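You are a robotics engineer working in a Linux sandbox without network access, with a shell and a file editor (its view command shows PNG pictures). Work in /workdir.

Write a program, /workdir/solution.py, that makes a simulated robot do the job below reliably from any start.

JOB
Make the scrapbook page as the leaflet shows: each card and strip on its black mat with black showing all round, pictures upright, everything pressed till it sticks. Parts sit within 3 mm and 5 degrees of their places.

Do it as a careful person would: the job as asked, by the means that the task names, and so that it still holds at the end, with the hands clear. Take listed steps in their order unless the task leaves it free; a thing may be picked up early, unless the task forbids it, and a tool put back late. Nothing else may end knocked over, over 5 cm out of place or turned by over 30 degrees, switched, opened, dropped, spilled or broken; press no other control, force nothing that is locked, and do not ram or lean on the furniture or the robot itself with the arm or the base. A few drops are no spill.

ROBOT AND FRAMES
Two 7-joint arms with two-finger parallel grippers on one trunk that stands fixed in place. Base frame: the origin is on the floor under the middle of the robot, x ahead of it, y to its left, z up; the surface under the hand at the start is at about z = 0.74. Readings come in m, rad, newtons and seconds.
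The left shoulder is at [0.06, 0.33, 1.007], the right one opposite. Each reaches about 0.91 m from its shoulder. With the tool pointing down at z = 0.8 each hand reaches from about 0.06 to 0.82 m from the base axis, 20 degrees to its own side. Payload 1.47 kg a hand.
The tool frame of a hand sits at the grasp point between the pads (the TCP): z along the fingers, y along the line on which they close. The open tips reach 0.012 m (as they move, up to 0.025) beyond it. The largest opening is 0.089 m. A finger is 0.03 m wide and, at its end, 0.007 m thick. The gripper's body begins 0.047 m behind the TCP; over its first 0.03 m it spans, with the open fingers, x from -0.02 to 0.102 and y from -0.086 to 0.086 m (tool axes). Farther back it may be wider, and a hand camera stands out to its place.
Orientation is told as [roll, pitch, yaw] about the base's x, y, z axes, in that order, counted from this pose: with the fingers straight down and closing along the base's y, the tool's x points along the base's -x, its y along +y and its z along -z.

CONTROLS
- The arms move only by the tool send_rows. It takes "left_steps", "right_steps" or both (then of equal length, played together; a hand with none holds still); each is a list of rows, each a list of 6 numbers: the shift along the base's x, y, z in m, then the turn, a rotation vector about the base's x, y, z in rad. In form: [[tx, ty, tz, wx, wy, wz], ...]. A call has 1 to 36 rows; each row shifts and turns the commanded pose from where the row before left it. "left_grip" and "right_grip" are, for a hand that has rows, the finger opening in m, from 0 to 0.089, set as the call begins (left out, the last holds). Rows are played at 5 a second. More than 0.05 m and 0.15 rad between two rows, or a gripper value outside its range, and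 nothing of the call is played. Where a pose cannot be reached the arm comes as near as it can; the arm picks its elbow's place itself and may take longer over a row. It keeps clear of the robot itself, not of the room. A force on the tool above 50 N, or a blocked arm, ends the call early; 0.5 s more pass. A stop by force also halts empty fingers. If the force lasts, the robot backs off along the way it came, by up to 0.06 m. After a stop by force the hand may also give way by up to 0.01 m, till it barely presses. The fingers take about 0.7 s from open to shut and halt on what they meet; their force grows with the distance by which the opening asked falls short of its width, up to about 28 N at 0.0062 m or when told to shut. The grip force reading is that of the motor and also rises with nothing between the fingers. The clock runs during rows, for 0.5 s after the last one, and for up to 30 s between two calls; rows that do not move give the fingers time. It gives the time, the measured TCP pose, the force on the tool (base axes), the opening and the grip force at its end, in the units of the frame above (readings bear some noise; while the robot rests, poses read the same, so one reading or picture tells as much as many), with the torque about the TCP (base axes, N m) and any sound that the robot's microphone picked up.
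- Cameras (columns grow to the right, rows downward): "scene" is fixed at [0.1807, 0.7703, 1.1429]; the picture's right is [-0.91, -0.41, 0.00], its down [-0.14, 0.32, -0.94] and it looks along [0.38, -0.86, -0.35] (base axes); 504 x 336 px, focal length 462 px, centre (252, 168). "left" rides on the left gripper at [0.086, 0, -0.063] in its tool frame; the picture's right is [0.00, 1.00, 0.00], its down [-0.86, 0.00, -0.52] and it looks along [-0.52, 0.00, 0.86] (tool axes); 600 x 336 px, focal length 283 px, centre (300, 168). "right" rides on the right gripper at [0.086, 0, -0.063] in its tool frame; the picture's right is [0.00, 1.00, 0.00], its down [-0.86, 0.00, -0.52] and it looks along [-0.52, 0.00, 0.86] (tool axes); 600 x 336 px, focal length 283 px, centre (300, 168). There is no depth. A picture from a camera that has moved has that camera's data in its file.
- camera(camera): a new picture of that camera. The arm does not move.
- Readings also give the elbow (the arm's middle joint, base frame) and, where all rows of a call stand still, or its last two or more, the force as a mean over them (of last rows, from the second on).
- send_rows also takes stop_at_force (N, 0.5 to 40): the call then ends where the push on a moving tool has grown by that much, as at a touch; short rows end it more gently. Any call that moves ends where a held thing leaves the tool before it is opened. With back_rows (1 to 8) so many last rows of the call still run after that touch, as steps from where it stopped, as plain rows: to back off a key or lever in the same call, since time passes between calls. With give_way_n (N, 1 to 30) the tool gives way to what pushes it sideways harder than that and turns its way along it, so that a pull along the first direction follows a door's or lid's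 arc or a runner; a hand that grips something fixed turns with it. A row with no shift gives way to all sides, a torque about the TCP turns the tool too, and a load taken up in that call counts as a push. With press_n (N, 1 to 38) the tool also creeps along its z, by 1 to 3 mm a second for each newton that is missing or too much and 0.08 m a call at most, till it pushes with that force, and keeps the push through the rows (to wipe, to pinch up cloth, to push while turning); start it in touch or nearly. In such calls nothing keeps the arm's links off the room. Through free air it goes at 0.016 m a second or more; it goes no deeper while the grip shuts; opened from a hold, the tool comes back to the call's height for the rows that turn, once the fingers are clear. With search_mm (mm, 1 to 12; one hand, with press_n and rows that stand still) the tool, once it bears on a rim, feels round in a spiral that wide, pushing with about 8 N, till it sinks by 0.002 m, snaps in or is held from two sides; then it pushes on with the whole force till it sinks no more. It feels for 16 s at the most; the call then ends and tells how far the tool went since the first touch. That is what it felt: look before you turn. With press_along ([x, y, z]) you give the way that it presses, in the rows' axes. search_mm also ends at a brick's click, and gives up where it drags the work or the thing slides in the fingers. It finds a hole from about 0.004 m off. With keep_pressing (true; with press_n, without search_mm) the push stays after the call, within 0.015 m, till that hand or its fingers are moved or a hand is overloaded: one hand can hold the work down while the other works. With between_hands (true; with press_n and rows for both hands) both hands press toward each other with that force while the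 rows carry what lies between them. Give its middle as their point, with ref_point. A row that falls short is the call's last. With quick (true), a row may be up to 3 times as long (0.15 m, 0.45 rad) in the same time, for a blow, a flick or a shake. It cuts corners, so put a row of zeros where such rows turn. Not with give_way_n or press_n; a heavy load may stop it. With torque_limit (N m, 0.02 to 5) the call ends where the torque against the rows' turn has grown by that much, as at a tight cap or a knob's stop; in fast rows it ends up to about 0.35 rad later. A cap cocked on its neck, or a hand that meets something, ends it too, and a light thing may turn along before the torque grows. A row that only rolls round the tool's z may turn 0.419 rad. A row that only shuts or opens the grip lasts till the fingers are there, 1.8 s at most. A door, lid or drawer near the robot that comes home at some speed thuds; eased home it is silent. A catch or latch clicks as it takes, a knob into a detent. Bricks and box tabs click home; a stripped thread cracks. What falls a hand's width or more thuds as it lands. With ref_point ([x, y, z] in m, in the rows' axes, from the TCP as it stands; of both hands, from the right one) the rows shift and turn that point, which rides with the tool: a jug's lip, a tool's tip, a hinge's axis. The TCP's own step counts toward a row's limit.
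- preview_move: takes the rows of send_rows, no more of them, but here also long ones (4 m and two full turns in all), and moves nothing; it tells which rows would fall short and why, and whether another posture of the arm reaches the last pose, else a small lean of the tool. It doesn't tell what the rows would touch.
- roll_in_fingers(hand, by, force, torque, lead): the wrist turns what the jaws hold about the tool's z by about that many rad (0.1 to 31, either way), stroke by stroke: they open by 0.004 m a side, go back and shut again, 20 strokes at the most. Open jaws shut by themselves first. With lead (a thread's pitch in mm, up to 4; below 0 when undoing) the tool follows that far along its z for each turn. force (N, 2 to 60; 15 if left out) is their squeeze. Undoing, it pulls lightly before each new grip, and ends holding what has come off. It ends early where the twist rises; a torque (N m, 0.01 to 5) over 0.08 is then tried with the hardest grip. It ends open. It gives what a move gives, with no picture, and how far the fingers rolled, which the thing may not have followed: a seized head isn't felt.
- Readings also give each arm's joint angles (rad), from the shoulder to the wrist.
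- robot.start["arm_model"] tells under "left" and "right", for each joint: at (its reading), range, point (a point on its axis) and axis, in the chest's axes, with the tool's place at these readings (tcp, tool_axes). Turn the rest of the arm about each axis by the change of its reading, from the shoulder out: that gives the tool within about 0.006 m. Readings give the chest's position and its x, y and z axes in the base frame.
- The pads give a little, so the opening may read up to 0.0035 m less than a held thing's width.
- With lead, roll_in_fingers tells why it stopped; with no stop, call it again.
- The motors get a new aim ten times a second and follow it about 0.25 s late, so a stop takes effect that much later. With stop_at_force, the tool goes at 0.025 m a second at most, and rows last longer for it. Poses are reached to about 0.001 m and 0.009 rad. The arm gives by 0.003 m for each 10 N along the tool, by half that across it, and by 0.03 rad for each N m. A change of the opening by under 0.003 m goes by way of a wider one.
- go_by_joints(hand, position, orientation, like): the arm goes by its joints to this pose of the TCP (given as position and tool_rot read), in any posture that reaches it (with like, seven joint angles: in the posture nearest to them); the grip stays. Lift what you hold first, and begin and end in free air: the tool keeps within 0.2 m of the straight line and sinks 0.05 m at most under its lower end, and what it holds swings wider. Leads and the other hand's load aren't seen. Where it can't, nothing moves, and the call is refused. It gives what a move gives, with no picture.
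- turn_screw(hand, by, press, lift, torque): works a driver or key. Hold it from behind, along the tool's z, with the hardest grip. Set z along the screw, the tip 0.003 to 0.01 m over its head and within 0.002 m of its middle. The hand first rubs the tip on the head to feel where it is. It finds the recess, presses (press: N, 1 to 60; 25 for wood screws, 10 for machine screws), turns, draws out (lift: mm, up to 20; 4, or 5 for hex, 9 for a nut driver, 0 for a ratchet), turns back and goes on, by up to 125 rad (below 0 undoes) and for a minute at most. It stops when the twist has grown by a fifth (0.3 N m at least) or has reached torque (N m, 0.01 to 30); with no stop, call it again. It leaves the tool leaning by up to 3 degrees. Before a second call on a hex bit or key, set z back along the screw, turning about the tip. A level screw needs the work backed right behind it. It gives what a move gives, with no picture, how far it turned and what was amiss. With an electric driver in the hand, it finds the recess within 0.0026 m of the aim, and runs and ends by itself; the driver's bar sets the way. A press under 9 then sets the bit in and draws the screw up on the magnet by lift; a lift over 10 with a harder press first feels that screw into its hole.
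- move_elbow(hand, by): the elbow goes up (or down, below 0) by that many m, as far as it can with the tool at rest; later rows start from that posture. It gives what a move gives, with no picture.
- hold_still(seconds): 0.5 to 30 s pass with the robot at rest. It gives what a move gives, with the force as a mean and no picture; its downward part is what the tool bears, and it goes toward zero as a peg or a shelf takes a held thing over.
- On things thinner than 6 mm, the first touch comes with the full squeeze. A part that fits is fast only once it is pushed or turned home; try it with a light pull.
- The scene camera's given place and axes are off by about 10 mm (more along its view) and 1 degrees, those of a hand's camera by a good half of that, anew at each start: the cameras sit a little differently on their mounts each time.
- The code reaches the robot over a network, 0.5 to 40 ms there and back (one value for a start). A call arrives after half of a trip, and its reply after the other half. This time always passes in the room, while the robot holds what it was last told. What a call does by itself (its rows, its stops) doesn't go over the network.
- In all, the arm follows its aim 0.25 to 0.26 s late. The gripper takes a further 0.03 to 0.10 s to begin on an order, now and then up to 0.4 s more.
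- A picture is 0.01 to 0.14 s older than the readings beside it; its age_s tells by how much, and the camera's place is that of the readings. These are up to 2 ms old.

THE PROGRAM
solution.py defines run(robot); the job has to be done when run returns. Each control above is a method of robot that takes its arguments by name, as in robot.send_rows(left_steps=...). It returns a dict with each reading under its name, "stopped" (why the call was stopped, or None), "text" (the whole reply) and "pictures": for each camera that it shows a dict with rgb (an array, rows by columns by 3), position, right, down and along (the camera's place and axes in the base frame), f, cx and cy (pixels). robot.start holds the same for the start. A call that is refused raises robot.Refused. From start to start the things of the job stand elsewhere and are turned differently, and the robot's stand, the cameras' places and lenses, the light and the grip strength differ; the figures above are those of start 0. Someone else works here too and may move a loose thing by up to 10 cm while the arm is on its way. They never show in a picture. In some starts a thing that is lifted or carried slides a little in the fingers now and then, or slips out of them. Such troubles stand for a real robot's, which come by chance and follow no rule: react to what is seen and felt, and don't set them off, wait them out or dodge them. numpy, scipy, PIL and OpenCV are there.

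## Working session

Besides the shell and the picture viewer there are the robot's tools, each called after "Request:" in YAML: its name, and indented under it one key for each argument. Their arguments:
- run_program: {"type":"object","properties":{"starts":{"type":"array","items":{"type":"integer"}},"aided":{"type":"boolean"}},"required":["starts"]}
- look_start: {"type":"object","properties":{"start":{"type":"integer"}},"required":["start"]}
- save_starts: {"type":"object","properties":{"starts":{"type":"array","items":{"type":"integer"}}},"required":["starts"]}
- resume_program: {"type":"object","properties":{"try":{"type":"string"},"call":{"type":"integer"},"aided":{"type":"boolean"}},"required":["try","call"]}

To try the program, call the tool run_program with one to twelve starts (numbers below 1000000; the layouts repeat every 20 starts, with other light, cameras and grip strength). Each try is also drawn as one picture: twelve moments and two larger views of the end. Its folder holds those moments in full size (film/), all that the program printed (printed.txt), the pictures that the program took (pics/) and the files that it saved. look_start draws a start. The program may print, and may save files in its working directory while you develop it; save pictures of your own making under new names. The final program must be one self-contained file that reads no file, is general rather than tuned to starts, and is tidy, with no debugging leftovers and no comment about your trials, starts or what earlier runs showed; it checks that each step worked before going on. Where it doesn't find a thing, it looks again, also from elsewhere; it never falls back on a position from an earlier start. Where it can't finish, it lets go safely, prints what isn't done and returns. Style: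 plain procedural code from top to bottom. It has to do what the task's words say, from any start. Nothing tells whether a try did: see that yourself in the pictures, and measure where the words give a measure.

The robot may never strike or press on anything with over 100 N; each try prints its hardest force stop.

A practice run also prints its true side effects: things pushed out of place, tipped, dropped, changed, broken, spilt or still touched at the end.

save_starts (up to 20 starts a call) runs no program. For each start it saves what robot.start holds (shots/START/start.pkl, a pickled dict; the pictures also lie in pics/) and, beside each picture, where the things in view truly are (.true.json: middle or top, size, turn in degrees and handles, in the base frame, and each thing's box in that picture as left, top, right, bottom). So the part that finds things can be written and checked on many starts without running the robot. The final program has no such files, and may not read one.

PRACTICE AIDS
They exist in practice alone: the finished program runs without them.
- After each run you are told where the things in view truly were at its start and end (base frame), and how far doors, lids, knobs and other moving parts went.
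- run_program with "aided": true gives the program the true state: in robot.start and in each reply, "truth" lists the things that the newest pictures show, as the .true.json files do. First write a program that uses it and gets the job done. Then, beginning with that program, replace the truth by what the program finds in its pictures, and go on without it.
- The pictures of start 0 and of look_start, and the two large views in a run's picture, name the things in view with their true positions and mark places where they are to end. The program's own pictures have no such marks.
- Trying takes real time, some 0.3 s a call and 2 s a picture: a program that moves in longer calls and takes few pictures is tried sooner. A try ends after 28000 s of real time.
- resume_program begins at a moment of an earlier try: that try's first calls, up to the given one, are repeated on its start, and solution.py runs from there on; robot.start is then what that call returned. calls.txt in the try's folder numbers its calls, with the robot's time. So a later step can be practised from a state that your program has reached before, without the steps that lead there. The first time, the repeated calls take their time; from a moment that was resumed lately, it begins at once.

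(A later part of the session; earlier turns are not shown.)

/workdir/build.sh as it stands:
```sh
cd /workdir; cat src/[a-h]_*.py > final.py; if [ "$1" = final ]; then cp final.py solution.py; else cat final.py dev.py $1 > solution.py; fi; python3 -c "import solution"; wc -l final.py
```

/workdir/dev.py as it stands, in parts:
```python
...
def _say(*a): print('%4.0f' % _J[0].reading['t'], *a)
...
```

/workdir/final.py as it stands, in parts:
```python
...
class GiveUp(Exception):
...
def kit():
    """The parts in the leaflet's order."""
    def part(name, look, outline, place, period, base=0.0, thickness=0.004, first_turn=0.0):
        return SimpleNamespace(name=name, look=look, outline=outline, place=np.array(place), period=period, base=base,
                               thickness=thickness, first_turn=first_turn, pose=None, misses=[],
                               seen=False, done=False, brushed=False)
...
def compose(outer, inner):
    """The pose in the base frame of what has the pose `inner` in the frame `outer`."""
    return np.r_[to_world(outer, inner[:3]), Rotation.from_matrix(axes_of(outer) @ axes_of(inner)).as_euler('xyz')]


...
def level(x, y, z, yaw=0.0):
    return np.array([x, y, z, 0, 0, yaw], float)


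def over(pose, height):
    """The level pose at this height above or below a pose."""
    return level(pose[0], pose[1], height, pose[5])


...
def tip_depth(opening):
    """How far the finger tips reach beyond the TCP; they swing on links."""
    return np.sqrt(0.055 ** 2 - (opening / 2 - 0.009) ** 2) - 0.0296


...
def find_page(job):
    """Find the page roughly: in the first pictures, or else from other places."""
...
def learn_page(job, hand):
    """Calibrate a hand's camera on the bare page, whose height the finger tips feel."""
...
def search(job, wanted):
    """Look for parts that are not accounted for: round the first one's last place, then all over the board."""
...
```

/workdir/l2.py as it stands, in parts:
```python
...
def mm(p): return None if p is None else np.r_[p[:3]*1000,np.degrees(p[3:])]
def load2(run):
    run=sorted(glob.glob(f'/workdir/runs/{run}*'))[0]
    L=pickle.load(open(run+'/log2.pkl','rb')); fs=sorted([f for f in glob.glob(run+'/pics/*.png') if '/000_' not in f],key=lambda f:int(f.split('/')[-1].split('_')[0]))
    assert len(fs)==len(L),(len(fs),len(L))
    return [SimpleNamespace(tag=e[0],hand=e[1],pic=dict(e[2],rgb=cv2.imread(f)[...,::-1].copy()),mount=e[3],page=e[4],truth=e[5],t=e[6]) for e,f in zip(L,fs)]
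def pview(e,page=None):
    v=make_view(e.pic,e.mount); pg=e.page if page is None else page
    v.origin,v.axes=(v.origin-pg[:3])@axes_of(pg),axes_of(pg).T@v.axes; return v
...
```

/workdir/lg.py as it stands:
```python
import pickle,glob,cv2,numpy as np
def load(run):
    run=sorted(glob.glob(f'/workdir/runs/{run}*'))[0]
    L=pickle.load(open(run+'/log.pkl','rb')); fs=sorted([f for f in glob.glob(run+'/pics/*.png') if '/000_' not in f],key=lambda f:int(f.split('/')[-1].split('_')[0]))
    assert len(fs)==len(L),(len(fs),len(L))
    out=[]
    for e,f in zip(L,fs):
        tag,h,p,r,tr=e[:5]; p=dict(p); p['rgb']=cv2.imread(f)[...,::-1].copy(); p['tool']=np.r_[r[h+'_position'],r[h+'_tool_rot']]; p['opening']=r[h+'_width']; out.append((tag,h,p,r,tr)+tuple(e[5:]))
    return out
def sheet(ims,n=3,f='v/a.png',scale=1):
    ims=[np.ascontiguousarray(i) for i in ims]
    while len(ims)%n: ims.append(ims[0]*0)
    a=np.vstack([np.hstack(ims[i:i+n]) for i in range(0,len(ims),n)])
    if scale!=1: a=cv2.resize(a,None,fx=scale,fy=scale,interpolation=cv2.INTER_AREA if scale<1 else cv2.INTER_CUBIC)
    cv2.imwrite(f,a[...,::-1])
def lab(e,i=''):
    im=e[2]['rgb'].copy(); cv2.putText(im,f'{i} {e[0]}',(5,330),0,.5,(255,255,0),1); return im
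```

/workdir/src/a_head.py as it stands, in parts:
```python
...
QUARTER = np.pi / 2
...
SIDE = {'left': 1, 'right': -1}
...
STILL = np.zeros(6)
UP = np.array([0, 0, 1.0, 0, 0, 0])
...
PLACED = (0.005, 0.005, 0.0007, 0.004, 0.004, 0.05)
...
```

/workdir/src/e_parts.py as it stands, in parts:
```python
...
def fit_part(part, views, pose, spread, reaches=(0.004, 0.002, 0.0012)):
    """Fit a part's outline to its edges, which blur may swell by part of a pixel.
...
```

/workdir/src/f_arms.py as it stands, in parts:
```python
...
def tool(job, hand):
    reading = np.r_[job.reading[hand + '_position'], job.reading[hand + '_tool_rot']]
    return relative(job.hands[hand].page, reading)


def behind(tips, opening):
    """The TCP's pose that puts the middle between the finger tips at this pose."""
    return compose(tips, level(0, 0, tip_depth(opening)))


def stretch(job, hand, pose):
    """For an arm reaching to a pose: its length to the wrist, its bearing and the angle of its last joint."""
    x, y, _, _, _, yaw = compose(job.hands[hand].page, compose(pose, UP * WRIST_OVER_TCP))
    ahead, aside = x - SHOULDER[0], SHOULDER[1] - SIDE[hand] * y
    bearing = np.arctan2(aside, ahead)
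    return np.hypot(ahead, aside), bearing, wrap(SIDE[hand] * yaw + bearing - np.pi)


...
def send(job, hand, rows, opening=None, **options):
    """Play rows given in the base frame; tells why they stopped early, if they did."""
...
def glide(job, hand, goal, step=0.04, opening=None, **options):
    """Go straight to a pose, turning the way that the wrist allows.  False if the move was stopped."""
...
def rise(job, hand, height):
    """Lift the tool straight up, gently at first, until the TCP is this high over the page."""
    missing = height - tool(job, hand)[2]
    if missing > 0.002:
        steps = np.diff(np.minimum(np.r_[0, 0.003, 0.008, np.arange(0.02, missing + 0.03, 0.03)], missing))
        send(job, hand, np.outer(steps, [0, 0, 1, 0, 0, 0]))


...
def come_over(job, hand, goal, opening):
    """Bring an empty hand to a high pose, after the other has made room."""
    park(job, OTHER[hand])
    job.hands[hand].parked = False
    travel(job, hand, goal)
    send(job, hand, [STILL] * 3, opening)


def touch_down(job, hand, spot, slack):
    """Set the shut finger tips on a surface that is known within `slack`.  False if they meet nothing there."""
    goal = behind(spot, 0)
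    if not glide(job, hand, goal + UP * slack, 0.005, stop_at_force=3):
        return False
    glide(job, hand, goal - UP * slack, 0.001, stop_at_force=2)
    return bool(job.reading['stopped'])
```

View /workdir/start0/pics/000_scene.png

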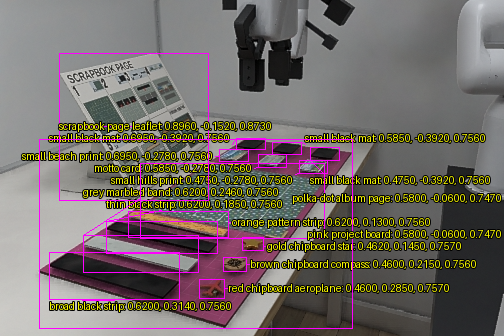

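```bash
cd /workdir && cat > dr.py <<'EOF'
"""drift of each part under the press, by truth"""
import sys,glob,re,numpy as np,collections
S=collections.defaultdict(list)
for r in sys.argv[1:]:
  for d in sorted(glob.glob(f'/workdir/runs/{r}*')):
    last=None; pressed=False; tag=''
    try: L=open(d+'/out.txt').read().split('\n')
    except: continue
    for l in L:
        m=re.search(r'#\d+ check (.*?) \[.*\| \[(.*?)\]',l)
        if 'pressing' in l: pressed=True
        if 'VAR' in l: tag=l.split()[-1]
        if 'plan' in l: last=None
        if m:
            p=np.array(m.group(2).split(),float)
            if pressed and last is not None and last[0]==m.group(1):
                S[(tag,m.group(1))].append(p-last[1])
            last=(m.group(1),p); pressed=False
for k,v in sorted(S.items()):
    v=np.array(v); print(k,len(v),' '.join('%.1f'%np.hypot(*x[:2])+('/%.0f'%x[3] if abs(x[3])>1 else '') for x in v))
EOF
python3 dr.py 029 030 031 032 037 038; grep -n "aeroplane" -A6 runs/032_start8/out.txt | tail -40
```

```text
('', 'beach print') 10 1.4 1.0 0.0 0.0 0.0 1.4 1.0 1.0 2.2 1.4
('', 'broad black strip') 9 1.0 1.0 1.0 1.0 0.0 1.0 0.0 0.0 0.0
('', 'compass') 6 0.0 0.0 0.0 0.0 0.0 1.0
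('', 'grey band') 10 0.0 1.0 1.0 1.4 2.2 0.0 0.0 0.0 1.0 0.0
('', 'hills print') 8 1.0 1.4 0.0 0.0 1.0 0.0 0.0 1.0
('', 'left mat') 12 0.0 0.0 0.0 0.0 0.0 0.0 0.0 1.0 0.0 0.0 0.0 0.0
('', 'middle mat') 12 0.0 1.0 0.0 1.0 0.0 0.0 0.0 0.0 0.0 0.0 0.0 0.0
('', 'motto card') 10 1.0 0.0 1.4 0.0 0.0 1.4 0.0 0.0 0.0 0.0
('', 'orange strip') 10 0.0 0.0 0.0 0.0 1.0 0.0 0.0 0.0 0.0 1.0
('', 'right mat') 12 0.0 0.0 0.0 0.0 0.0 0.0 0.0 0.0 0.0 0.0 0.0 0.0
('', 'star') 5 1.0 0.0 1.0 0.0 0.0
('', 'thin black strip') 9 1.0 0.0 0.0 1.0 0.0 1.4 1.4 1.0 0.0
8:  81   #8 search aeroplane [-121.1  345.7    3.5   -0.    -0.    -0.1] | [-120.   345.     6.5    0. ]
9-  81   #8 search compass [-121.5  275.6    4.7   -0.    -0.     0. ] | [-120.  275.    6.    0.]
10-  81   #8 search star [-121.7  205.2    4.1   -0.     0.    -0. ] | [-119.9  205.     6.5    0. ]
11- 105   #9 search left mat [   5.6 -333.7    2.7   -0.     0.    -0. ] | [   5. -332.    6.    0.]
12- 105   #9 search middle mat [-105.7 -333.4    2.9    0.     0.    -0. ] | [-105. -332.    6.    0.]
13- 105   #9 search right mat [ 117.2 -333.7    2.6    0.     0.1    0. ] | [ 115. -332.    6.    0.]
14- 105   #9 search beach print [ 115.8 -218.2    5.8    0.    -0.     0.1] | [ 115. -218.    6.    0.]
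--
192: 781  plan aeroplane ('left', (3, False), np.float64(12.3), 'tips', array([-121.1,  345.6,    2. ,    0. ,    0. ,   -0.1]), '')
193: 793   #62 pick aeroplane [-122.   344.8    6.4   -0.    -0.    -0.2] | [-121.   345.     6.5    0. ]
194- 797    settle True  [-0.3 -0.   0.  -0.3]
195- 802  picked 0.0422 27.5 [  0.    0.1 -22.8  -0.2  -0.   -0.2]
196: 816   #63 lay aeroplane [ 129.5 -114.6    7.6   -0.3   -0.8   -0.5] | [ 127.  -115.     9.5    0. ]
197- 820    settle True  [-0.5  0.2 -0.4  0. ]
198- 823    settle True  [ 0.2 -0.1 -0.3 -0.4]
199- 823  laid [ 127.2 -114.7   -0.4] tip z 1.4 [0.5, 0.3, 0.3]
200: 828   #64 check aeroplane [ 125.7 -114.6   -0.1   -0.     0.     0.1] | [ 126.  -115.    -0.5    0. ]
201: 828  check aeroplane True off 1.4
202- 839    touch True -0.2
203- 842    pressing [-0.6, -0.3, 13.9]
204: 847   #65 check aeroplane [ 126.  -114.9   -0.4   -0.     0.     0.1] | [ 125.  -115.    -0.5    0. ]
205: 847  check aeroplane True off 1.1
206: 847 == done aeroplane [-1.  -0.3  0.   0.   0.   0.1]
207- 847  plan compass ('left', (3, False), np.float64(7.9), 'tips', array([-121.5,  275.6,    2.2,    0. ,    0. , -180. ]), '')
208- 857   #67 pick compass [-121.7  274.5    6.2    0.    -0.     0. ] | [-121.  275.    6.    0.]
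209- 863    settle True  [-0.1 -0.5  0.3 -0.2]
210- 869  picked 0.036 27.6 [ -0.2   0.  -21.5  -0.1   0.1 179.9]
211- 873   #68 lay compass [-123.1  112.7    6.8    1.8    1.2   -0.8] | [-123.  112.    7.    0.]
212- 875    settle True  [ 0.  -0.6 -0.1  0.1]
--
261:1038   #87 check aeroplane [ 126.  -114.5   -0.2   -0.     0.     0. ] | [ 125.  -115.    -0.5    0. ]
262:1038  check aeroplane True off 1.0
263-1043   #88 check compass [-124.6  109.6    0.    -0.    -0.     1.1] | [-125.  109.    0.    1.]
264-1043  check compass True off 1.4
265-1048   #89 check star [-124.5 -110.2   -0.    -0.     0.    -0. ] | [-124.9 -110.     0.5    0. ]
266-1048  check star True off 0.6
267-The page is finished.
```

```bash
cd /workdir && cat > dr.py <<'EOF'
"""drift of each part under the press, as measured"""
import sys,glob,re,numpy as np,collections
S=collections.defaultdict(list)
for r in sys.argv[1:]:
  for d in sorted(glob.glob(f'/workdir/runs/{r}*')):
    last=None; pressed=False; tag=''
    try: L=open(d+'/out.txt').read().split('\n')
    except: continue
    for l in L:
        m=re.search(r'#\d+ check (.*?) \[(.*?)\]',l)
        if 'pressing' in l: pressed=True
        if 'VAR' in l: tag=l.split()[-1]
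        if 'plan' in l: last=None
        if m:
            p=np.array(m.group(2).split(),float)[[0,1,2,5]]
            if pressed and last is not None and last[0]==m.group(1):
                S[(tag,m.group(1))].append(p-last[1])
            last=(m.group(1),p); pressed=False
for k,v in sorted(S.items()):
    v=np.array(v); print(k,len(v),' '.join('%.1f'%np.hypot(*x[:2])+('/%.0f'%x[3] if abs(x[3])>1 else '') for x in v))
EOF
python3 dr.py 02 03; grep -h "aeroplane" runs/02[5-9]*/out.txt runs/03[0-8]*/out.txt | grep -E "check|done" | head -60
```

```text
Not done: broad black strip, thin black strip, beach print, motto card, hills print, grey band, orange strip, aeroplane, compass, star
 905   #70 check aeroplane [ 126.8 -114.8   -0.1   -0.     0.     0.7] | [ 127.  -114.    -0.5    1. ]
 905  check aeroplane True off 0.7
 928   #71 check aeroplane [ 127.3 -115.    -0.5   -0.     0.     0.5] | [ 127.  -114.    -0.5    0. ]
 928  check aeroplane True off 0.8
 928 == done aeroplane [ 0.3 -0.4  0.   0.   0.   0.5]
1073   #87 check aeroplane [ 127.3 -114.5   -0.3   -0.     0.     0.5] | [ 127.  -114.    -0.5    1. ]
1073  check aeroplane True off 0.6
 881   #72 check aeroplane [-132.7   40.    -0.1   -0.     0.    -0.2] | [-133.    40.    -0.5    0. ]
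 881  check aeroplane True off 302.4
Not done: aeroplane, compass, star
 828   #64 check aeroplane [ 125.7 -114.6   -0.1   -0.     0.     0.1] | [ 126.  -115.    -0.5    0. ]
 828  check aeroplane True off 1.4
 847   #65 check aeroplane [ 126.  -114.9   -0.4   -0.     0.     0.1] | [ 125.  -115.    -0.5    0. ]
 847  check aeroplane True off 1.1
 847 == done aeroplane [-1.  -0.3  0.   0.   0.   0.1]
1038   #87 check aeroplane [ 126.  -114.5   -0.2   -0.     0.     0. ] | [ 125.  -115.    -0.5    0. ]
1038  check aeroplane True off 1.0
Not done: broad black strip, thin black strip, beach print, motto card, hills print, grey band, orange strip, aeroplane, compass, star
1276   #114 check aeroplane [-131.9  -39.8   -0.1   -0.     0.    -0.1] | [-132.   -40.    -0.5    0. ]
1276  check aeroplane True off 269.5
1316   #118 check aeroplane [ 127.6 -114.5   -0.1   -0.     0.     0.4] | [ 128.  -114.    -0.5    0. ]
1316  check aeroplane True off 0.9
1340   #119 check aeroplane [ 129.9 -113.8   -0.5   -0.     0.    -3.5] | [ 130.  -113.    -0.5   -3. ]
1340  check aeroplane True off 5.0
1379   #123 check aeroplane [ 126.2 -114.    -0.2   -0.     0.     0.2] | [ 126.  -114.    -0.5    0. ]
1379  check aeroplane True off 1.1
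1397   #124 check aeroplane [ 126.5 -113.9   -0.5   -0.     0.     0.1] | [ 126.  -114.    -0.5    0. ]
1397  check aeroplane True off 0.9
1397 == done aeroplane [-0.5  0.7  0.   0.   0.   0.1]
1835   #161 check aeroplane [ 126.5 -113.8   -0.2   -0.     0.     0.1] | [ 126.  -113.    -0.5    0. ]
1835  check aeroplane True off 1.0
1277   #109 check aeroplane [ 127.1 -114.4   -0.2   -0.    -0.    -0.2] | [ 127.  -114.    -0.5    0. ]
1277  check aeroplane True off 0.3
1300   #110 check aeroplane [ 126.8 -114.2   -0.4   -0.    -0.    -0.2] | [ 127.  -114.    -0.5    0. ]
1300  check aeroplane True off 0.5
1300 == done aeroplane [-0.2  0.4  0.   0.   0.  -0.2]
Not done: broad black strip, thin black strip, beach print, motto card, hills print, grey band, orange strip, aeroplane, compass, star
1542   #118 check aeroplane [-132.4   39.8   -0.2   -0.     0.    -0. ] | [-132.    40.    -0.5    0. ]
1542  check aeroplane True off 301.9
1581   #122 check aeroplane [ 127.4 -114.7   -0.1   -0.     0.     0.6] | [ 128.  -115.    -0.5    0. ]
1581  check aeroplane True off 0.8
1606   #123 check aeroplane [ 127.7 -115.    -0.3   -0.     0.     0.5] | [ 128.  -115.    -0.5    0. ]
1606  check aeroplane True off 1.1
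1606 == done aeroplane [ 0.7 -0.4  0.   0.   0.   0.5]
1830   #149 check aeroplane [ 127.7 -114.7   -0.2   -0.    -0.     0.5] | [ 128.  -115.    -0.5    0. ]
1830  check aeroplane True off 0.9
Not done: hills print, grey band, orange strip, aeroplane, compass, star
Not done: aeroplane, compass, star
1340   #106 check aeroplane [ 126.9 -115.2   -0.1   -0.     0.     0.5] | [ 127.  -116.    -0.5    0. ]
1340  check aeroplane True off 0.9
1364   #107 check aeroplane [ 128.8 -115.1   -0.3   -0.     0.    -2.3] | [ 129.  -115.    -0.5   -2. ]
1364  check aeroplane True off 3.2
1404   #111 check aeroplane [ 127.2 -114.8   -0.1   -0.     0.     0.6] | [ 127.  -115.    -0.5    0. ]
1404  check aeroplane True off 0.7
1428   #112 check aeroplane None | [ 178.  -113.    66.5   -1. ] tilt 6
1433   #113 check aeroplane None | [ 177.  -114.   101.5    0. ] tilt 5
1433  check aeroplane False off 0.7
1454   #114 check aeroplane [ 131.5 -114.8   -0.4   -0.     0.     2.6] | [ 131.  -115.     0.5    3. ]
1454  check aeroplane True off 5.9Traceback (most recent call last):
  File "/workdir/dr.py", line 15, in <module>
    p=np.array(m.group(2).split(),float)[[0,1,2,5]]
      ~~~~~~~~~~~~~~~~~~~~~~~~~~~~~~~~~~^^^^^^^^^^^
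IndexError: index 5 is out of bounds for axis 0 with size 4
```

```bash
cd /workdir && python3 dr.py 029 03 | cut -c1-200
```

```text
Traceback (most recent call last):
  File "/workdir/dr.py", line 15, in <module>
    p=np.array(m.group(2).split(),float)[[0,1,2,5]]
      ~~~~~~~~~~~~~~~~~~~~~~~~~~~~~~~~~~^^^^^^^^^^^
IndexError: index 5 is out of bounds for axis 0 with size 4
```

```bash
cd /workdir && sed -i 's/        if m:/        if m and "None" not in l:/' dr.py && python3 dr.py 029 03 | cut -c1-200
```

```text
('', 'beach print') 10 1.6 0.1 0.4 0.1 0.0 1.4 0.9 0.0 1.7 1.6
('', 'broad black strip') 9 0.1 0.1 0.1 0.1 0.0 0.1 0.2 0.1 0.1
('', 'compass') 6 0.1 0.1 0.0 0.0 0.1 0.1
('', 'grey band') 11 0.4 0.1 0.1 0.2 1.0 1.6 0.2 0.0 0.1 0.0 0.1
('', 'hills print') 9 0.1 0.6 0.9 0.0 0.0 0.7 0.2 0.1 0.8
('', 'left mat') 12 0.1 0.3 0.1 0.1 0.1 0.1 0.1 0.0 0.5 0.0 0.1 0.3
('', 'middle mat') 12 0.1 0.1 0.2 0.1 0.1 0.1 0.1 0.2 0.1 0.0 0.1 0.1
('', 'motto card') 10 0.1 0.1 1.1 0.1 0.0 1.3 0.1 0.1 0.1 0.1
('', 'orange strip') 10 0.1 0.0 0.0 0.0 0.3 0.0 0.1 0.1 0.1 0.7
('', 'right mat') 13 0.1 0.3 0.1 0.1 0.1 0.1 0.2 0.1 0.1 0.1 0.2 0.0 0.1
('', 'star') 5 0.2 0.1 0.6 0.2 0.2
('', 'thin black strip') 9 0.1 0.0 0.0 0.0 0.0 0.2 1.2 0.1 0.1
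```

```bash
cd /workdir && cat > xp.py <<'EOF'

def _setup(job):
    find_page(job); [learn_page(job, h) for h in SIDE]
def _tip(job, h): return compose(tool(job, h), -UP * tip_depth(0))[:3] * 1e3
def _prof(job, h, spot, var):
    glide(job, h, behind(spot, 0) + UP * .02, opening=0); send(job, h, [STILL] * 3); touch_down(job, h, spot, .004)
    t0 = _tip(job, h); out = []
    def s(rows, **k):
        send(job, h, rows, **k); f = job.reading[h + '_ft_force']; d = _tip(job, h) - t0
        out.append('(%.1f %.1f|%.1f %.1f %.1f)' % (*d[:2], *f))
    if var == 'A':
        s([STILL] * 12, press_n=15, give_way_n=1); s([STILL] * 2); s([STILL] * 6, press_n=3, give_way_n=1)
    if var == 'B':
        for F in (5, 8, 11, 15, 15, 12, 9, 6, 4, 2): s([STILL] * 4, press_n=F, give_way_n=1, keep_pressing=True)
    if var == 'C':
        for k in range(3): s([-UP * .0003] * 4 + [STILL] * 2, give_way_n=1)
        for k in range(4): s([UP * .0003] * 4 + [STILL] * 2, give_way_n=1)
    if var == 'D':
        for k in range(3): s([-UP * .0003] * 4 + [STILL] * 2)
        for k in range(4): s([UP * .0003] * 4 + [STILL] * 2)
    s([UP * .001] * 3 + [STILL] * 2)
    _say('RES', h, var, *out); rise(job, h, .05)
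def make_page(job):
    _setup(job)
    for h, u, v, t in (('right', .01, -.094, -QUARTER), ('right', .01, .094, -QUARTER), ('left', .127, -.114, QUARTER), ('left', -.07, 0, QUARTER)):
        come_over(job, h, level(u, v, .11, t), 0)
        for var in 'ABCD': _prof(job, h, level(u, v, 0, t), var)
EOF
sh build.sh xp.py
```

```text
1127 final.py
```

Request:
run_program:
  starts: [6]
  aided: true

```text
start 6: the program ran to its end; ended at 426 s after 268 calls; force stops 0; side effects: none; picture: runs/040_start6/film.png
truly, at the start (base frame, m): thin black strip middle [0.57, 0.185, 0.756], turned 0.0 degrees; orange pattern strip middle [0.57, 0.13, 0.756], turned 0.0 degrees; small black mat middle [0.645, -0.392, 0.756], turned -90.0 degrees; small beach print middle [0.645, -0.278, 0.756], turned -90.0 degrees; small black mat middle [0.535, -0.392, 0.756], turned -90.0 degrees; motto card middle [0.535, -0.278, 0.756], turned -90.0 degrees; small black mat middle [0.425, -0.392, 0.756], turned -90.0 degrees; small hills print middle [0.425, -0.278, 0.756], turned -90.0 degrees; broad black strip middle [0.57, 0.314, 0.756], turned 0.0 degrees; grey marbled band middle [0.57, 0.246, 0.756], turned 0.0 degrees; gold chipboard star middle [0.412, 0.145, 0.757], turned -90.0 degrees; brown chipboard compass middle [0.41, 0.215, 0.756], turned -90.0 degrees; red chipboard aeroplane middle [0.41, 0.285, 0.757], turned -90.0 degrees; polka-dot album page middle [0.53, -0.06, 0.747], turned -90.0 degrees; pink project board middle [0.53, -0.06, 0.747], turned -90.0 degrees
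truly, at the end (base frame, m): thin black strip middle [0.57, 0.185, 0.756], turned 0.0 degrees; orange pattern strip middle [0.57, 0.13, 0.756], turned 0.0 degrees; small black mat middle [0.645, -0.392, 0.756], turned -90.0 degrees; small beach print middle [0.645, -0.278, 0.756], turned -90.0 degrees; small black mat middle [0.535, -0.392, 0.756], turned -90.0 degrees; motto card middle [0.535, -0.278, 0.756], turned -90.0 degrees; small black mat middle [0.425, -0.392, 0.756], turned -90.0 degrees; small hills print middle [0.425, -0.278, 0.756], turned -90.0 degrees; broad black strip middle [0.57, 0.314, 0.756], turned 0.0 degrees; grey marbled band middle [0.57, 0.246, 0.756], turned 0.0 degrees; gold chipboard star middle [0.412, 0.145, 0.757], turned -90.0 degrees; brown chipboard compass middle [0.41, 0.215, 0.756], turned -90.0 degrees; red chipboard aeroplane middle [0.41, 0.285, 0.757], turned -90.0 degrees
Not done: left mat, middle mat, right mat, broad black strip, thin black strip, beach print, motto card, hills print, grey band, orange strip, aeroplane, compass, star
```

```bash
cd /workdir && grep RES runs/040*/out.txt; grep -n "press_n\|keep" runs/040*/calls.txt | head -5
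```

```text
  94 RES right A (0.1 0.2|1.0 -0.5 15.2) (0.1 0.2|0.0 -0.1 14.7) (-2.8 -0.7|1.4 0.5 2.5) (-3.8 -1.3|-0.2 0.4 0.1)
 115 RES right B (0.2 0.0|-1.2 -0.9 5.1) (0.2 0.0|-1.1 0.8 8.0) (0.3 0.0|-0.9 0.5 9.7) (0.3 0.1|-0.1 -0.5 13.7) (0.5 0.1|-0.7 -0.6 13.6) (0.5 0.1|-0.6 -0.3 12.0) (0.4 0.1|1.3 0.5 9.3) (0.2 0.0|2.0 1.1 4.7) (0.1 0.0|1.5 1.3 3.9) (-0.4 -0.3|0.1 -0.4 3.5) (-0.9 -0.1|-0.4 0.6 -0.4)
 136 RES right C (-0.9 -0.2|0.3 -1.1 0.6) (-1.4 -0.2|0.3 0.0 0.7) (-1.3 -1.4|0.2 0.3 0.8) (-1.4 -1.0|0.1 0.0 -0.7) (-1.3 -1.2|0.7 -0.5 -1.2) (-1.4 -0.9|-0.3 0.6 0.4) (-1.4 -0.9|-0.7 -0.6 0.0) (-1.1 -1.1|1.3 0.6 -0.8)
 156 RES right D (0.1 -0.0|-0.1 -0.3 2.7) (0.1 -0.0|-1.2 -0.9 6.5) (0.2 -0.0|-0.9 -0.8 7.5) (0.3 0.1|-1.3 -0.5 5.9) (0.3 0.1|-1.5 -0.7 3.2) (0.4 0.1|-0.1 -1.0 3.1) (-0.6 -0.2|-0.4 0.5 0.6) (-0.7 -0.2|0.8 0.2 0.3)
 173 RES right A (0.4 0.3|-0.1 0.7 14.0) (0.4 0.3|0.0 0.9 13.6) (-0.9 -0.9|1.7 1.0 2.8) (-2.7 -2.2|0.1 0.4 -0.1)
 194 RES right B (0.6 0.5|0.1 1.1 3.6) (0.7 0.5|0.4 -0.2 6.1) (0.7 0.5|-1.8 -0.7 11.4) (0.8 0.5|-1.6 -1.4 14.8) (0.8 0.6|-1.8 -0.2 14.5) (0.8 0.6|0.6 0.0 11.8) (0.8 0.5|-0.7 0.0 10.3) (0.5 0.2|1.3 1.1 4.9) (0.3 0.2|1.7 0.4 3.3) (-0.0 -0.1|0.5 1.2 2.9) (-0.8 -0.9|0.2 -0.1 0.0)
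 215 RES right C (-0.8 0.2|1.2 0.2 0.5) (-0.9 -0.7|-0.3 1.4 2.3) (-0.5 -0.6|0.2 -0.7 1.0) (-0.6 -0.5|-0.5 0.4 -0.4) (-0.5 -0.4|0.1 -0.7 0.9) (-0.6 -0.3|0.1 0.0 0.5) (-0.6 -0.3|0.1 0.7 -0.6) (-0.6 -0.3|0.5 0.1 0.6)
 235 RES right D (0.1 0.1|0.2 -0.6 2.8) (0.1 0.1|-2.3 -0.9 5.3) (0.1 0.1|-2.3 -1.9 5.8) (0.2 0.2|-1.6 -0.9 5.9) (0.3 0.2|-0.2 -0.2 3.0) (-0.1 -0.5|1.1 -0.8 -0.2) (-1.0 0.0|0.7 -0.8 0.4) (-0.1 -0.2|-0.3 -0.4 0.2)
 276 RES left A (1.4 -1.8|0.1 -0.8 12.1) (1.5 -1.8|-0.9 0.5 13.1) (0.2 -1.0|1.6 -1.3 5.6) (-1.0 0.5|1.3 -1.1 3.2)
 297 RES left B (0.4 -0.3|0.0 -0.7 0.0) (1.2 -0.7|-1.4 1.2 6.4) (1.3 -0.7|-0.1 0.4 10.7) (1.3 -0.7|0.6 -1.0 12.8) (1.3 -0.7|-0.1 -0.7 14.7) (1.2 -0.6|1.8 -1.4 12.0) (1.1 -0.5|3.4 -2.2 9.4) (0.9 -0.4|3.9 -2.8 9.0) (0.1 0.4|2.3 -2.2 6.8) (-0.8 1.2|-0.3 -1.1 4.8) (-2.2 2.6|0.4 -1.6 2.0)
 320 RES left C (0.2 -0.2|0.2 0.0 0.7) (0.2 -0.3|-0.9 0.0 -0.1) (0.2 -0.1|-0.5 0.3 -0.7) (-0.0 -0.2|0.4 -0.7 0.2) (-0.0 -0.3|0.2 -0.9 -0.2) (0.1 -0.3|-0.2 0.0 -0.3) (-0.0 -0.3|-0.3 0.2 0.1) (-0.2 0.0|-0.1 0.4 0.1)
 340 RES left D (0.0 0.3|-0.2 -0.7 -0.8) (-1.0 0.1|-0.2 -0.3 0.9) (-0.3 0.1|-0.2 1.0 -0.8) (-0.5 0.3|0.3 -0.2 1.2) (-0.1 0.2|-0.6 -0.5 0.3) (-0.5 0.3|1.6 0.2 -0.4) (-0.5 0.2|0.5 -0.1 0.7) (-0.5 0.1|0.8 0.0 -0.8)
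 358 RES left A (0.5 -0.5|-0.2 1.1 14.2) (0.5 -0.5|-0.3 0.5 14.2) (-0.7 1.0|1.5 -0.7 2.1) (-3.0 1.9|1.4 0.3 0.1)
 380 RES left B (0.3 -0.3|0.5 0.1 4.6) (0.4 -0.4|-1.9 1.7 8.3) (0.4 -0.5|-0.7 0.5 10.1) (0.5 -0.5|-1.1 2.4 14.1) (0.5 -0.5|0.1 -0.1 13.3) (0.5 -0.5|1.0 -1.3 11.6) (0.4 -0.5|0.9 0.0 11.6) (0.0 -0.2|0.9 0.5 7.4) (-0.3 0.2|-0.7 1.5 3.8) (-0.8 0.6|0.6 -1.3 2.5) (-1.6 0.9|0.2 0.4 -0.4)
 400 RES left C (0.0 0.0|-0.2 0.2 0.8) (-0.3 0.8|0.2 -0.8 0.6) (-0.3 0.8|0.2 -0.5 0.4) (-0.4 1.0|-0.9 -0.6 -0.7) (-0.3 1.0|-0.5 0.4 0.5) (-0.1 0.9|1.0 -0.3 0.3) (-0.5 1.0|0.2 -0.9 -0.2) (-1.5 0.9|0.4 -0.9 -0.1)
 420 RES left D (-0.2 -0.1|-1.5 1.5 3.3) (-0.1 -0.2|-1.5 1.7 6.4) (-0.1 -0.2|1.0 0.3 6.5) (-0.1 -0.2|-0.3 0.4 6.4) (-0.1 -0.2|0.3 0.7 3.3) (-0.2 0.8|-0.5 -0.5 1.5) (0.0 -0.1|-0.2 0.0 0.3) (-0.2 -0.1|-0.5 -0.1 -0.4)
```

```bash
cd /workdir && cat > xp.py <<'EOF'

def _setup(job):
    find_page(job); [learn_page(job, h) for h in SIDE]
def _tip(job, h): return compose(tool(job, h), -UP * tip_depth(0))[:3] * 1e3
def _prof(job, h, spot, var):
    glide(job, h, behind(spot, 0) + UP * .02, opening=0); send(job, h, [STILL] * 3); touch_down(job, h, spot, .004)
    t0 = _tip(job, h); out = []
    L, b, _ = stretch(job, h, spot); rad = np.array([np.cos(b), -SIDE[h] * np.sin(b), 0])
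    def s(rows, **k):
        send(job, h, rows, **k); f = np.array(job.reading.get(h + '_mean force', job.reading[h + '_ft_force'])); d = _tip(job, h) - t0
        out.append('(%.1f|%.1f %.1f)' % (d @ rad, f @ rad, f[2]))
    if var == 'F':
        s([STILL] * 12, press_n=13, give_way_n=1); s([-UP * .001] * 5, stop_at_force=2); s([STILL] * 3)
    else:
        way = -(np.sin(np.radians(var)) * rad + [0, 0, np.cos(np.radians(var))])
        s([STILL] * 12, press_n=15 * -way[2], press_along=way.tolist()); s([STILL] * 3)
        for k in range(4): s([np.r_[-way * .001, 0, 0, 0]] * 2 + [STILL] * 3)
    s([UP * .001] * 3 + [STILL] * 2)
    _say('RES', h, 'L %.2f' % L, var, *out); rise(job, h, .05)
def make_page(job):
    _setup(job)
    for h, u, v, t in (('left', -.12, .11, QUARTER), ('left', .01, 0, QUARTER), ('left', .127, -.114, QUARTER), ('right', .127, .114, -QUARTER), ('right', .01, -.094, -QUARTER)):
        come_over(job, h, level(u, v, .11, t), 0)
        for var in (0, 25, 35, 45, 'F'): _prof(job, h, level(u, v, 0, t), var)
EOF
sh build.sh xp.py
```

```text
1127 final.py
```

Request:
run_program:
  starts: [8]
  aided: true

```text
start 8: the program ran to its end; ended at 544 s after 347 calls; force stops 0; side effects: none; picture: runs/041_start8/film.png
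truly, at the start (base frame, m): thin black strip middle [0.42, 0.335, 0.756], turned 0.0 degrees; orange pattern strip middle [0.42, 0.28, 0.756], turned 0.0 degrees; small black mat middle [0.495, -0.242, 0.756], turned -90.0 degrees; small beach print middle [0.495, -0.128, 0.756], turned -90.0 degrees; small black mat middle [0.385, -0.242, 0.756], turned -90.0 degrees; motto card middle [0.385, -0.128, 0.756], turned -90.0 degrees; small black mat middle [0.275, -0.242, 0.756], turned -90.0 degrees; small hills print middle [0.275, -0.128, 0.756], turned -90.0 degrees; broad black strip middle [0.42, 0.464, 0.756], turned 0.0 degrees; grey marbled band middle [0.42, 0.396, 0.756], turned 0.0 degrees; gold chipboard star middle [0.262, 0.295, 0.757], turned -90.0 degrees; brown chipboard compass middle [0.26, 0.365, 0.756], turned -90.0 degrees; polka-dot album page middle [0.38, 0.09, 0.747], turned -90.0 degrees; pink project board middle [0.38, 0.09, 0.747], turned -90.0 degrees; scrapbook page leaflet middle [0.695, 0.121, 0.873], turned -100.0 degrees
truly, at the end (base frame, m): thin black strip middle [0.42, 0.335, 0.756], turned 0.0 degrees; orange pattern strip middle [0.42, 0.28, 0.756], turned 0.0 degrees; small black mat middle [0.495, -0.242, 0.756], turned -90.0 degrees; small beach print middle [0.495, -0.128, 0.756], turned -90.0 degrees; small black mat middle [0.385, -0.242, 0.756], turned -90.0 degrees; motto card middle [0.385, -0.128, 0.756], turned -90.0 degrees; small black mat middle [0.275, -0.242, 0.756], turned -90.0 degrees; small hills print middle [0.275, -0.128, 0.756], turned -90.0 degrees; broad black strip middle [0.42, 0.464, 0.756], turned 0.0 degrees; grey marbled band middle [0.42, 0.396, 0.756], turned 0.0 degrees; gold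 chipboard star middle [0.262, 0.295, 0.757], turned -90.0 degrees; brown chipboard compass middle [0.26, 0.365, 0.756], turned -90.0 degrees
Not done: left mat, middle mat, right mat, broad black strip, thin black strip, beach print, motto card, hills print, grey band, orange strip, aeroplane, compass, star
```

```bash
cd /workdir && grep RES runs/041*/out.txt; tail -3 runs/041*/out.txt
```

```text
 101 RES left L 0.24 0 (0.9|-6.2 15.2) (1.2|-5.8 15.5) (1.4|-1.5 7.8) (-0.2|0.1 1.1) (0.2|-0.1 -0.2) (0.1|0.2 -0.1) (0.1|-0.2 -0.0)
 119 RES left L 0.24 25 (0.2|-3.2 16.1) (0.3|-3.1 16.6) (0.1|-0.7 9.7) (0.1|-0.7 6.6) (0.2|-0.3 1.2) (1.3|-0.2 -0.1) (1.2|-0.2 0.7)
 137 RES left L 0.24 35 (0.3|-0.3 14.3) (0.3|0.2 14.0) (0.1|-1.8 15.2) (0.1|-0.5 8.2) (0.1|-0.7 5.8) (0.6|0.1 0.3) (0.4|-0.3 -0.1)
 155 RES left L 0.24 45 (-0.1|2.2 10.9) (-0.2|2.3 12.0) (-0.3|1.6 11.1) (-0.4|0.8 8.9) (-0.5|0.5 5.4) (-0.5|-0.9 4.1) (-1.3|-0.2 0.2)
 168 RES left L 0.24 F (0.3|-1.2 12.7) (-0.2|-1.2 2.7) (0.2|-0.6 1.5) (0.2|0.4 0.2)
 192 RES left L 0.41 0 (0.6|-6.3 14.7) (0.7|-6.0 14.5) (0.8|-3.7 11.5) (0.6|-1.4 5.5) (0.5|-0.9 2.9) (0.5|0.2 -0.1) (-0.4|-0.1 -0.1)
 211 RES left L 0.41 25 (0.2|-1.7 14.7) (0.1|-1.4 15.2) (0.1|-1.0 13.4) (0.1|0.7 9.0) (0.0|1.6 5.0) (-1.6|1.0 2.2) (-1.8|-0.1 0.1)
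 229 RES left L 0.41 35 (-0.2|2.3 12.0) (-0.3|3.1 12.7) (-0.5|1.3 11.7) (-0.6|0.5 9.4) (-0.5|-1.1 8.0) (-0.5|-1.8 5.0) (-1.0|-0.1 0.2)
 247 RES left L 0.41 45 (-0.7|3.3 9.7) (-0.8|3.2 11.9) (-1.3|3.3 8.9) (-1.4|0.0 9.0) (-1.5|0.9 5.3) (-1.4|-0.2 4.2) (-1.6|0.1 0.2)
 260 RES left L 0.41 F (0.3|-1.3 12.1) (0.3|-0.8 1.4) (0.3|-0.0 0.7) (0.0|0.1 0.2)
 283 RES left L 0.57 0 (1.5|-6.7 14.3) (1.7|-7.6 15.9) (1.8|-3.4 10.5) (1.8|-3.2 9.2) (1.9|0.1 5.0) (-0.1|0.5 2.1) (-0.1|-0.2 0.4)
 301 RES left L 0.57 25 (0.1|-0.6 13.3) (0.1|0.2 14.5) (0.0|-1.8 14.0) (-0.0|1.3 10.3) (0.0|0.8 7.4) (-0.1|-0.0 5.4) (-0.9|0.9 2.0)
 320 RES left L 0.57 35 (-0.5|3.7 10.3) (-0.6|3.3 13.3) (-1.5|2.8 10.9) (-1.6|0.7 9.4) (-1.6|-0.9 8.4) (-1.5|-0.4 5.8) (-1.6|0.9 2.9)
 338 RES left L 0.57 45 (-2.6|3.9 8.2) (-2.7|4.3 10.3) (-2.9|1.3 10.5) (-3.1|1.3 8.6) (-3.0|-2.2 9.1) (-2.9|-2.0 6.8) (-2.9|-0.8 2.6)
 351 RES left L 0.57 F (1.1|-1.9 11.7) (1.1|-0.2 1.8) (1.1|-0.3 0.9) (0.8|-0.0 -0.1)
 377 RES right L 0.70 0 (2.4|-6.0 13.4) (2.8|-5.3 15.0) (3.0|-3.4 12.1) (3.1|-1.7 9.6) (3.1|0.1 6.7) (3.0|1.3 4.0) (-0.4|0.9 1.9)
 396 RES right L 0.70 25 (-0.6|3.1 11.1) (-0.8|4.3 12.8) (-1.0|1.0 13.4) (-1.1|1.2 10.5) (-1.1|2.2 9.3) (-1.3|1.1 7.1) (-2.1|2.1 3.5)
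 415 RES right L 0.70 35 (-2.7|4.5 9.2) (-2.9|4.7 11.3) (-3.2|2.7 10.1) (-3.3|0.9 8.9) (-3.3|-0.3 8.5) (-3.3|-1.1 8.1) (-3.2|0.1 4.2)
 433 RES right L 0.70 45 (-5.5|3.7 7.5) (-5.5|3.1 10.3) (-5.7|2.3 10.3) (-5.7|0.3 8.8) (-5.7|-0.7 7.0) (-4.7|-3.7 7.6) (-4.9|1.1 3.0)
 446 RES right L 0.70 F (1.0|-1.8 11.2) (1.0|0.3 0.2) (1.0|-0.3 0.8) (0.8|-0.0 -0.0)
 471 RES right L 0.47 0 (0.6|-5.4 14.6) (0.9|-5.5 16.2) (1.0|-2.1 11.3) (1.0|0.2 6.8) (0.6|1.3 3.3) (-0.8|0.0 0.5) (-0.7|0.2 0.2)
 489 RES right L 0.47 25 (0.1|-0.9 14.0) (0.1|-0.9 15.0) (0.1|0.6 12.9) (-0.0|1.9 9.3) (-0.1|2.2 6.0) (-1.0|1.4 3.2) (-2.5|-0.0 0.0)
 507 RES right L 0.47 35 (-0.2|3.2 11.2) (-0.2|3.1 13.3) (-0.9|1.4 11.2) (-1.0|1.7 8.3) (-1.0|-0.3 7.2) (-0.9|-0.3 3.9) (-2.2|0.4 0.8)
 526 RES right L 0.47 45 (-1.3|4.2 8.8) (-1.4|5.0 9.1) (-1.8|2.7 8.9) (-1.9|2.5 6.2) (-1.9|-0.4 6.4) (-1.9|-1.0 4.9) (-2.5|-0.5 0.1)
 539 RES right L 0.47 F (0.4|-1.1 12.1) (0.2|0.1 1.0) (0.2|-0.4 1.1) (1.0|0.1 -0.2)
 535    pressing [0.0, 0.4, 12.6]
 539 RES right L 0.47 F (0.4|-1.1 12.1) (0.2|0.1 1.0) (0.2|-0.4 1.1) (1.0|0.1 -0.2)
Not done: left mat, middle mat, right mat, broad black strip, thin black strip, beach print, motto card, hills print, grey band, orange strip, aeroplane, compass, star
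```

```bash
cd /workdir && cat dbg.py; cat > off1.py <<'EOF'
import sys,glob,re,numpy as np,collections
S=collections.defaultdict(list)
for r in sys.argv[1:]:
  for d in sorted(glob.glob(f'/workdir/runs/{r}*')):
    try: L=open(d+'/out.txt').read().split('\n')
    except: continue
    laid=False
    for l in L:
        if ' laid ' in l: laid=True
        m=re.search(r'  check (.*) True off (.*)',l)
        if m and laid:
            laid=False
            if float(m.group(2))<20: S[m.group(1)].append(m.group(2))
for k,v in S.items(): print(k,*v)
EOF
python3 off1.py 029 03
```

```text
from l2 import *
import final
def mosaics(L):
    out={}
    for h in SIDE:
        es=[e for e in L if e.tag=='learn_page' and e.hand==h][-4:]; nxt=[e for e in L if e.tag!='learn_page' and e.hand==h][0]
        out[h]=learn_mosaic([make_view(e.pic,nxt.mount) for e in es],nxt.page)
    return out
if __name__=='__main__':
  L=load2(sys.argv[1]); M=mosaics(L)
  import inspect
  src=inspect.getsource(track_page).replace("    if len(marks) < 20:","    print('tiles',len(marks)//2)\n    if len(marks) < 20:").replace("    if len(visible) >= 4","    print('border',len(visible),misfit(view,page,border).round(1),'inl',(np.abs(misfit(view, page, marks)) < 1).mean(),mm(page))\n    if len(visible) >= 4")
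  exec(src)
  for i in map(int,sys.argv[2:]):
    e=L[i]; print(i,mm(e.page),mm(track_page(make_view(e.pic,e.mount),e.page,M[e.hand])))
left mat 1.6 0.3 0.2 0.8 0.5 1.1 0.9 0.8 0.9 0.2 1.2 0.6
middle mat 1.5 0.5 0.7 1.2 0.4 0.9 1.3 0.7 0.2 1.1 0.7 0.4
right mat 0.8 0.8 1.0 1.3 0.7 0.4 1.1 0.4 0.7 0.9 0.7 0.7 0.8
broad black strip 1.6 1.0 0.9 1.3 1.5 1.9 3.0 0.9 1.5 0.8 0.8
thin black strip 0.5 2.3 0.5 0.3 0.8 1.9 2.0 1.1 2.1 0.3 1.9
beach print 1.0 0.7 1.3 0.6 0.8 0.7 0.9 0.6 1.3
motto card 0.9 1.0 1.0 0.9 0.9 1.0 2.4 1.2 1.8 0.7
hills print 0.7 2.1 0.7 1.5 0.9 0.5 0.7 15.4 1.1 1.0 0.6
grey band 1.3 0.7 1.3 1.3 1.1 1.5 0.6 0.7 0.6
orange strip 0.6 1.3 0.5 1.0 1.2 1.5 0.5 1.4
aeroplane 0.7 1.4 0.9 1.1 0.3 0.8 0.9 0.7 0.6
compass 1.1 1.4 8.8 0.8 0.8 2.3 0.6 1.1
star 1.4 2.4 0.6 0.2 3.6 2.1 0.6 1.2
```

```bash
cd /workdir && cat l2.py; cat cc2.py | head -30
```

```text
import pickle,glob,cv2,numpy as np,sys
from lg import sheet
from final import *
np.set_printoptions(precision=1,suppress=True,linewidth=170)
def mm(p): return None if p is None else np.r_[p[:3]*1000,np.degrees(p[3:])]
def load2(run):
    run=sorted(glob.glob(f'/workdir/runs/{run}*'))[0]
    L=pickle.load(open(run+'/log2.pkl','rb')); fs=sorted([f for f in glob.glob(run+'/pics/*.png') if '/000_' not in f],key=lambda f:int(f.split('/')[-1].split('_')[0]))
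    assert len(fs)==len(L),(len(fs),len(L))
    return [SimpleNamespace(tag=e[0],hand=e[1],pic=dict(e[2],rgb=cv2.imread(f)[...,::-1].copy()),mount=e[3],page=e[4],truth=e[5],t=e[6]) for e,f in zip(L,fs)]
def pview(e,page=None):
    v=make_view(e.pic,e.mount); pg=e.page if page is None else page
    v.origin,v.axes=(v.origin-pg[:3])@axes_of(pg),axes_of(pg).T@v.axes; return v
def draw(v,part,p,im=None,col=(255,255,0)):
    im=v.rgb.copy() if im is None else im
    cv2.polylines(im,[np.int32(project(v,to_world(p,flat(part.outline,part.thickness)))*16)],True,col,1,cv2.LINE_AA,4); return im
K={p.name.split()[0]:p for p in kit()}
if __name__=='__main__':
    L=load2(sys.argv[1]); ims=[]
    for i in map(int,sys.argv[2:]):
        im=np.clip(L[i].pic['rgb']*1.25,0,255).astype('u1'); cv2.putText(im,f'{i} {L[i].tag} {L[i].hand} {L[i].t:.0f}',(5,330),0,.6,(255,255,0),1); ims.append(im)
    sheet(ims,3,scale=.8 if len(ims)>3 else 1)
def tpose(e,part,near):
    pg=[t for t in e.truth if 'album' in t['name']]; key='small black mat' if part.name.endswith(' mat') else part.name.split()[0]
    ps=[level(*t['centre'][:2],t['centre'][2]-part.thickness/2,np.radians(t['yaw'])+QUARTER) for t in e.truth if key in t['name']]
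    ps=[relative(e.page,p) for p in ps]
    return min(ps,key=lambda p:np.linalg.norm(p[:2]-np.array(near[:2])))
def crop(v,part,p,others=(),gain=2.5,size=500):
    px=project(v,to_world(p,flat(part.outline,part.thickness))); px=np.clip(px,0,[599,335]); c=(px.min(0)+px.max(0))/2; h=np.ptp(px,axis=0).max()/2+18; s=size/(2*h)
    M=np.array([[s,0,size/2-s*c[0]],[0,s,size/2-s*c[1]]]); im=cv2.warpAffine(np.clip(v.rgb*float(gain),0,255).astype('u1'),M,(size,size),flags=cv2.INTER_CUBIC)
    for q,col in zip((p,)+tuple(others),((255,255,0),(0,255,255),(255,0,255))):
        if q is None: continue
        pts=project(v,to_world(q,flat(part.outline,part.thickness)))@M[:,:2].T+M[:,2]
        for a in pts: cv2.circle(im,tuple(map(int,a)),3,col,1)
    return im,M
import pickle,numpy as np
from final import CARD_COLOURS
np.set_printoptions(precision=2,suppress=True,linewidth=170)
R=pickle.load(open('cc.pkl','rb')); T=np.array(list(CARD_COLOURS.values())); idx={'beach':0,'motto':1,'hills':2}
def unit(x): return x/np.linalg.norm(x,axis=-1,keepdims=True)
def cen(x,a): y=x.reshape(*x.shape[:-1],4,2); return (y-a*y.mean(-2,keepdims=True)).reshape(x.shape)
X=np.array([[r[3],r[4]] for r in R]); y=np.array([idx[r[2]] for r in R])
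for name,f in [('dist',lambda:-np.linalg.norm(X[:,:,None]-T,axis=-1))]+[('cos%.1f'%a,(lambda a=a:unit(cen(X,a))@unit(cen(T,a)).T)) for a in (0,.5,1)]:
    S=f().reshape(len(X),6); good=S[np.arange(len(X)),y]; S2=S.copy(); S2[np.arange(len(X)),y]=-9; m=good-S2.max(1)
    print(name,'wrong',(m<0).sum(),'good',np.percentile(good,[0,1,5,50]),'margin',np.percentile(m,[0,1,5,50]),[R[i][:3] for i in np.argsort(m)[:3]])
print(np.array([np.median(X[y==k,0],0) for k in range(3)]))
```

```bash
cd /workdir && cat > bk.py <<'EOF'
"""backing measured under a card, against the same backing measured bare"""
from l2 import *
import re
P={p.name:p for p in kit()}
for run in sys.argv[1:]:
    L=load2(run); d=sorted(glob.glob(f'/workdir/runs/{run}*'))[0]; bare={}; out=[]
    for l in open(d+'/out.txt'):
        m=re.search(r'#(\d+) check (.*?) \[(.*?)\]',l)
        if not m or 'None' in l: continue
        i=int(m.group(1)); part=P[m.group(2)]; p=np.array(m.group(3).split(),float); p=np.r_[p[:3]/1e3,np.radians(p[3:])]
        if np.linalg.norm(p[:2]-part.place)>.006: continue
        if part.look=='black': bare[tuple(part.place)]=(part,p); continue
        if part.base==0 or i+1>=len(L): continue
        u,q=bare[tuple(part.place)]; nxt=[e for e in L[i+1:] if e.hand==L[i].hand]
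        if not nxt: continue
        v=pview(L[i],nxt[0].page)
        r,share=fit_part(u,[v],over(q,0)+[.001,-.001,0,0,0,0],np.array(PLACED),(.003,.002,.0012))
        out.append('%s %.1f,%.1f,%.1f s%.2f'%(part.name[:3],*mm(r-q)[[0,1,5]],share))
    print(run,' | '.join(out))
EOF
python3 bk.py 032_start8 032_start12 038_start11 038_start6 037_start6
```

```text
032_start8 bea -0.0,0.2,-0.1 s0.50 | bea 0.0,0.1,-0.1 s0.50 | mot -0.1,0.1,0.1 s0.50 | mot 0.1,0.1,0.2 s0.50 | hil -0.1,0.1,-0.0 s0.50 | hil -0.1,0.1,0.0 s0.50 | gre 0.0,0.2,-0.1 s0.60 | gre 0.2,0.3,-0.1 s0.60 | ora -0.0,0.1,0.0 s0.67 | ora -0.0,0.1,0.0 s0.67 | bea 0.0,0.1,-0.1 s0.50 | mot 0.0,0.1,0.1 s0.50 | hil -0.1,0.1,0.0 s0.50 | gre 0.2,0.0,-0.0 s0.70 | ora 0.0,-0.1,-0.0 s0.50
032_start12 bea 0.1,0.2,0.0 s0.50 | bea 0.7,0.2,0.1 s0.50 | mot -0.5,1.2,-0.1 s0.50 | mot -0.5,1.2,-0.0 s0.50 | hil 0.2,0.2,0.0 s0.50 | hil 0.5,0.2,0.1 s0.50 | gre 0.1,0.1,-0.1 s0.70 | gre 0.1,0.1,-0.1 s0.70 | ora 0.1,0.1,0.0 s0.50 | ora 0.1,0.1,0.0 s0.50 | bea 0.8,0.1,0.2 s0.50 | mot -0.5,0.0,-0.1 s0.50 | hil 0.5,0.2,0.1 s0.50 | gre 0.5,-0.4,0.1 s0.50 | ora 0.1,-0.4,0.0 s0.50
038_start11 bea -0.0,0.1,0.0 s0.50 | bea 0.0,0.3,-0.1 s0.50 | mot 0.2,0.3,0.2 s0.58 | mot 0.0,0.0,0.0 s0.50
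038_start6 bea -0.0,0.2,-0.0 s0.50 | bea 0.3,-0.0,-0.1 s0.50 | mot -0.1,0.6,0.0 s0.50 | mot -0.1,0.6,-0.0 s0.50 | hil 0.0,-0.5,0.1 s0.58 | hil -0.0,-1.0,0.1 s0.83 | gre -0.1,-0.6,0.0 s0.70 | gre -0.1,-0.4,0.0 s0.60 | ora 0.6,-0.0,0.2 s0.50 | ora 0.7,0.0,0.2 s0.50 | bea 0.4,-0.5,0.1 s0.50 | bea 1.1,-0.5,0.2 s0.50 | mot -0.0,0.1,-0.0 s0.50 | hil 0.3,-0.6,0.1 s0.92 | gre -0.1,-0.4,0.0 s0.70 | ora 0.6,-0.0,0.2 s0.50 | ora 0.8,-0.0,0.3 s0.50
037_start6 
```

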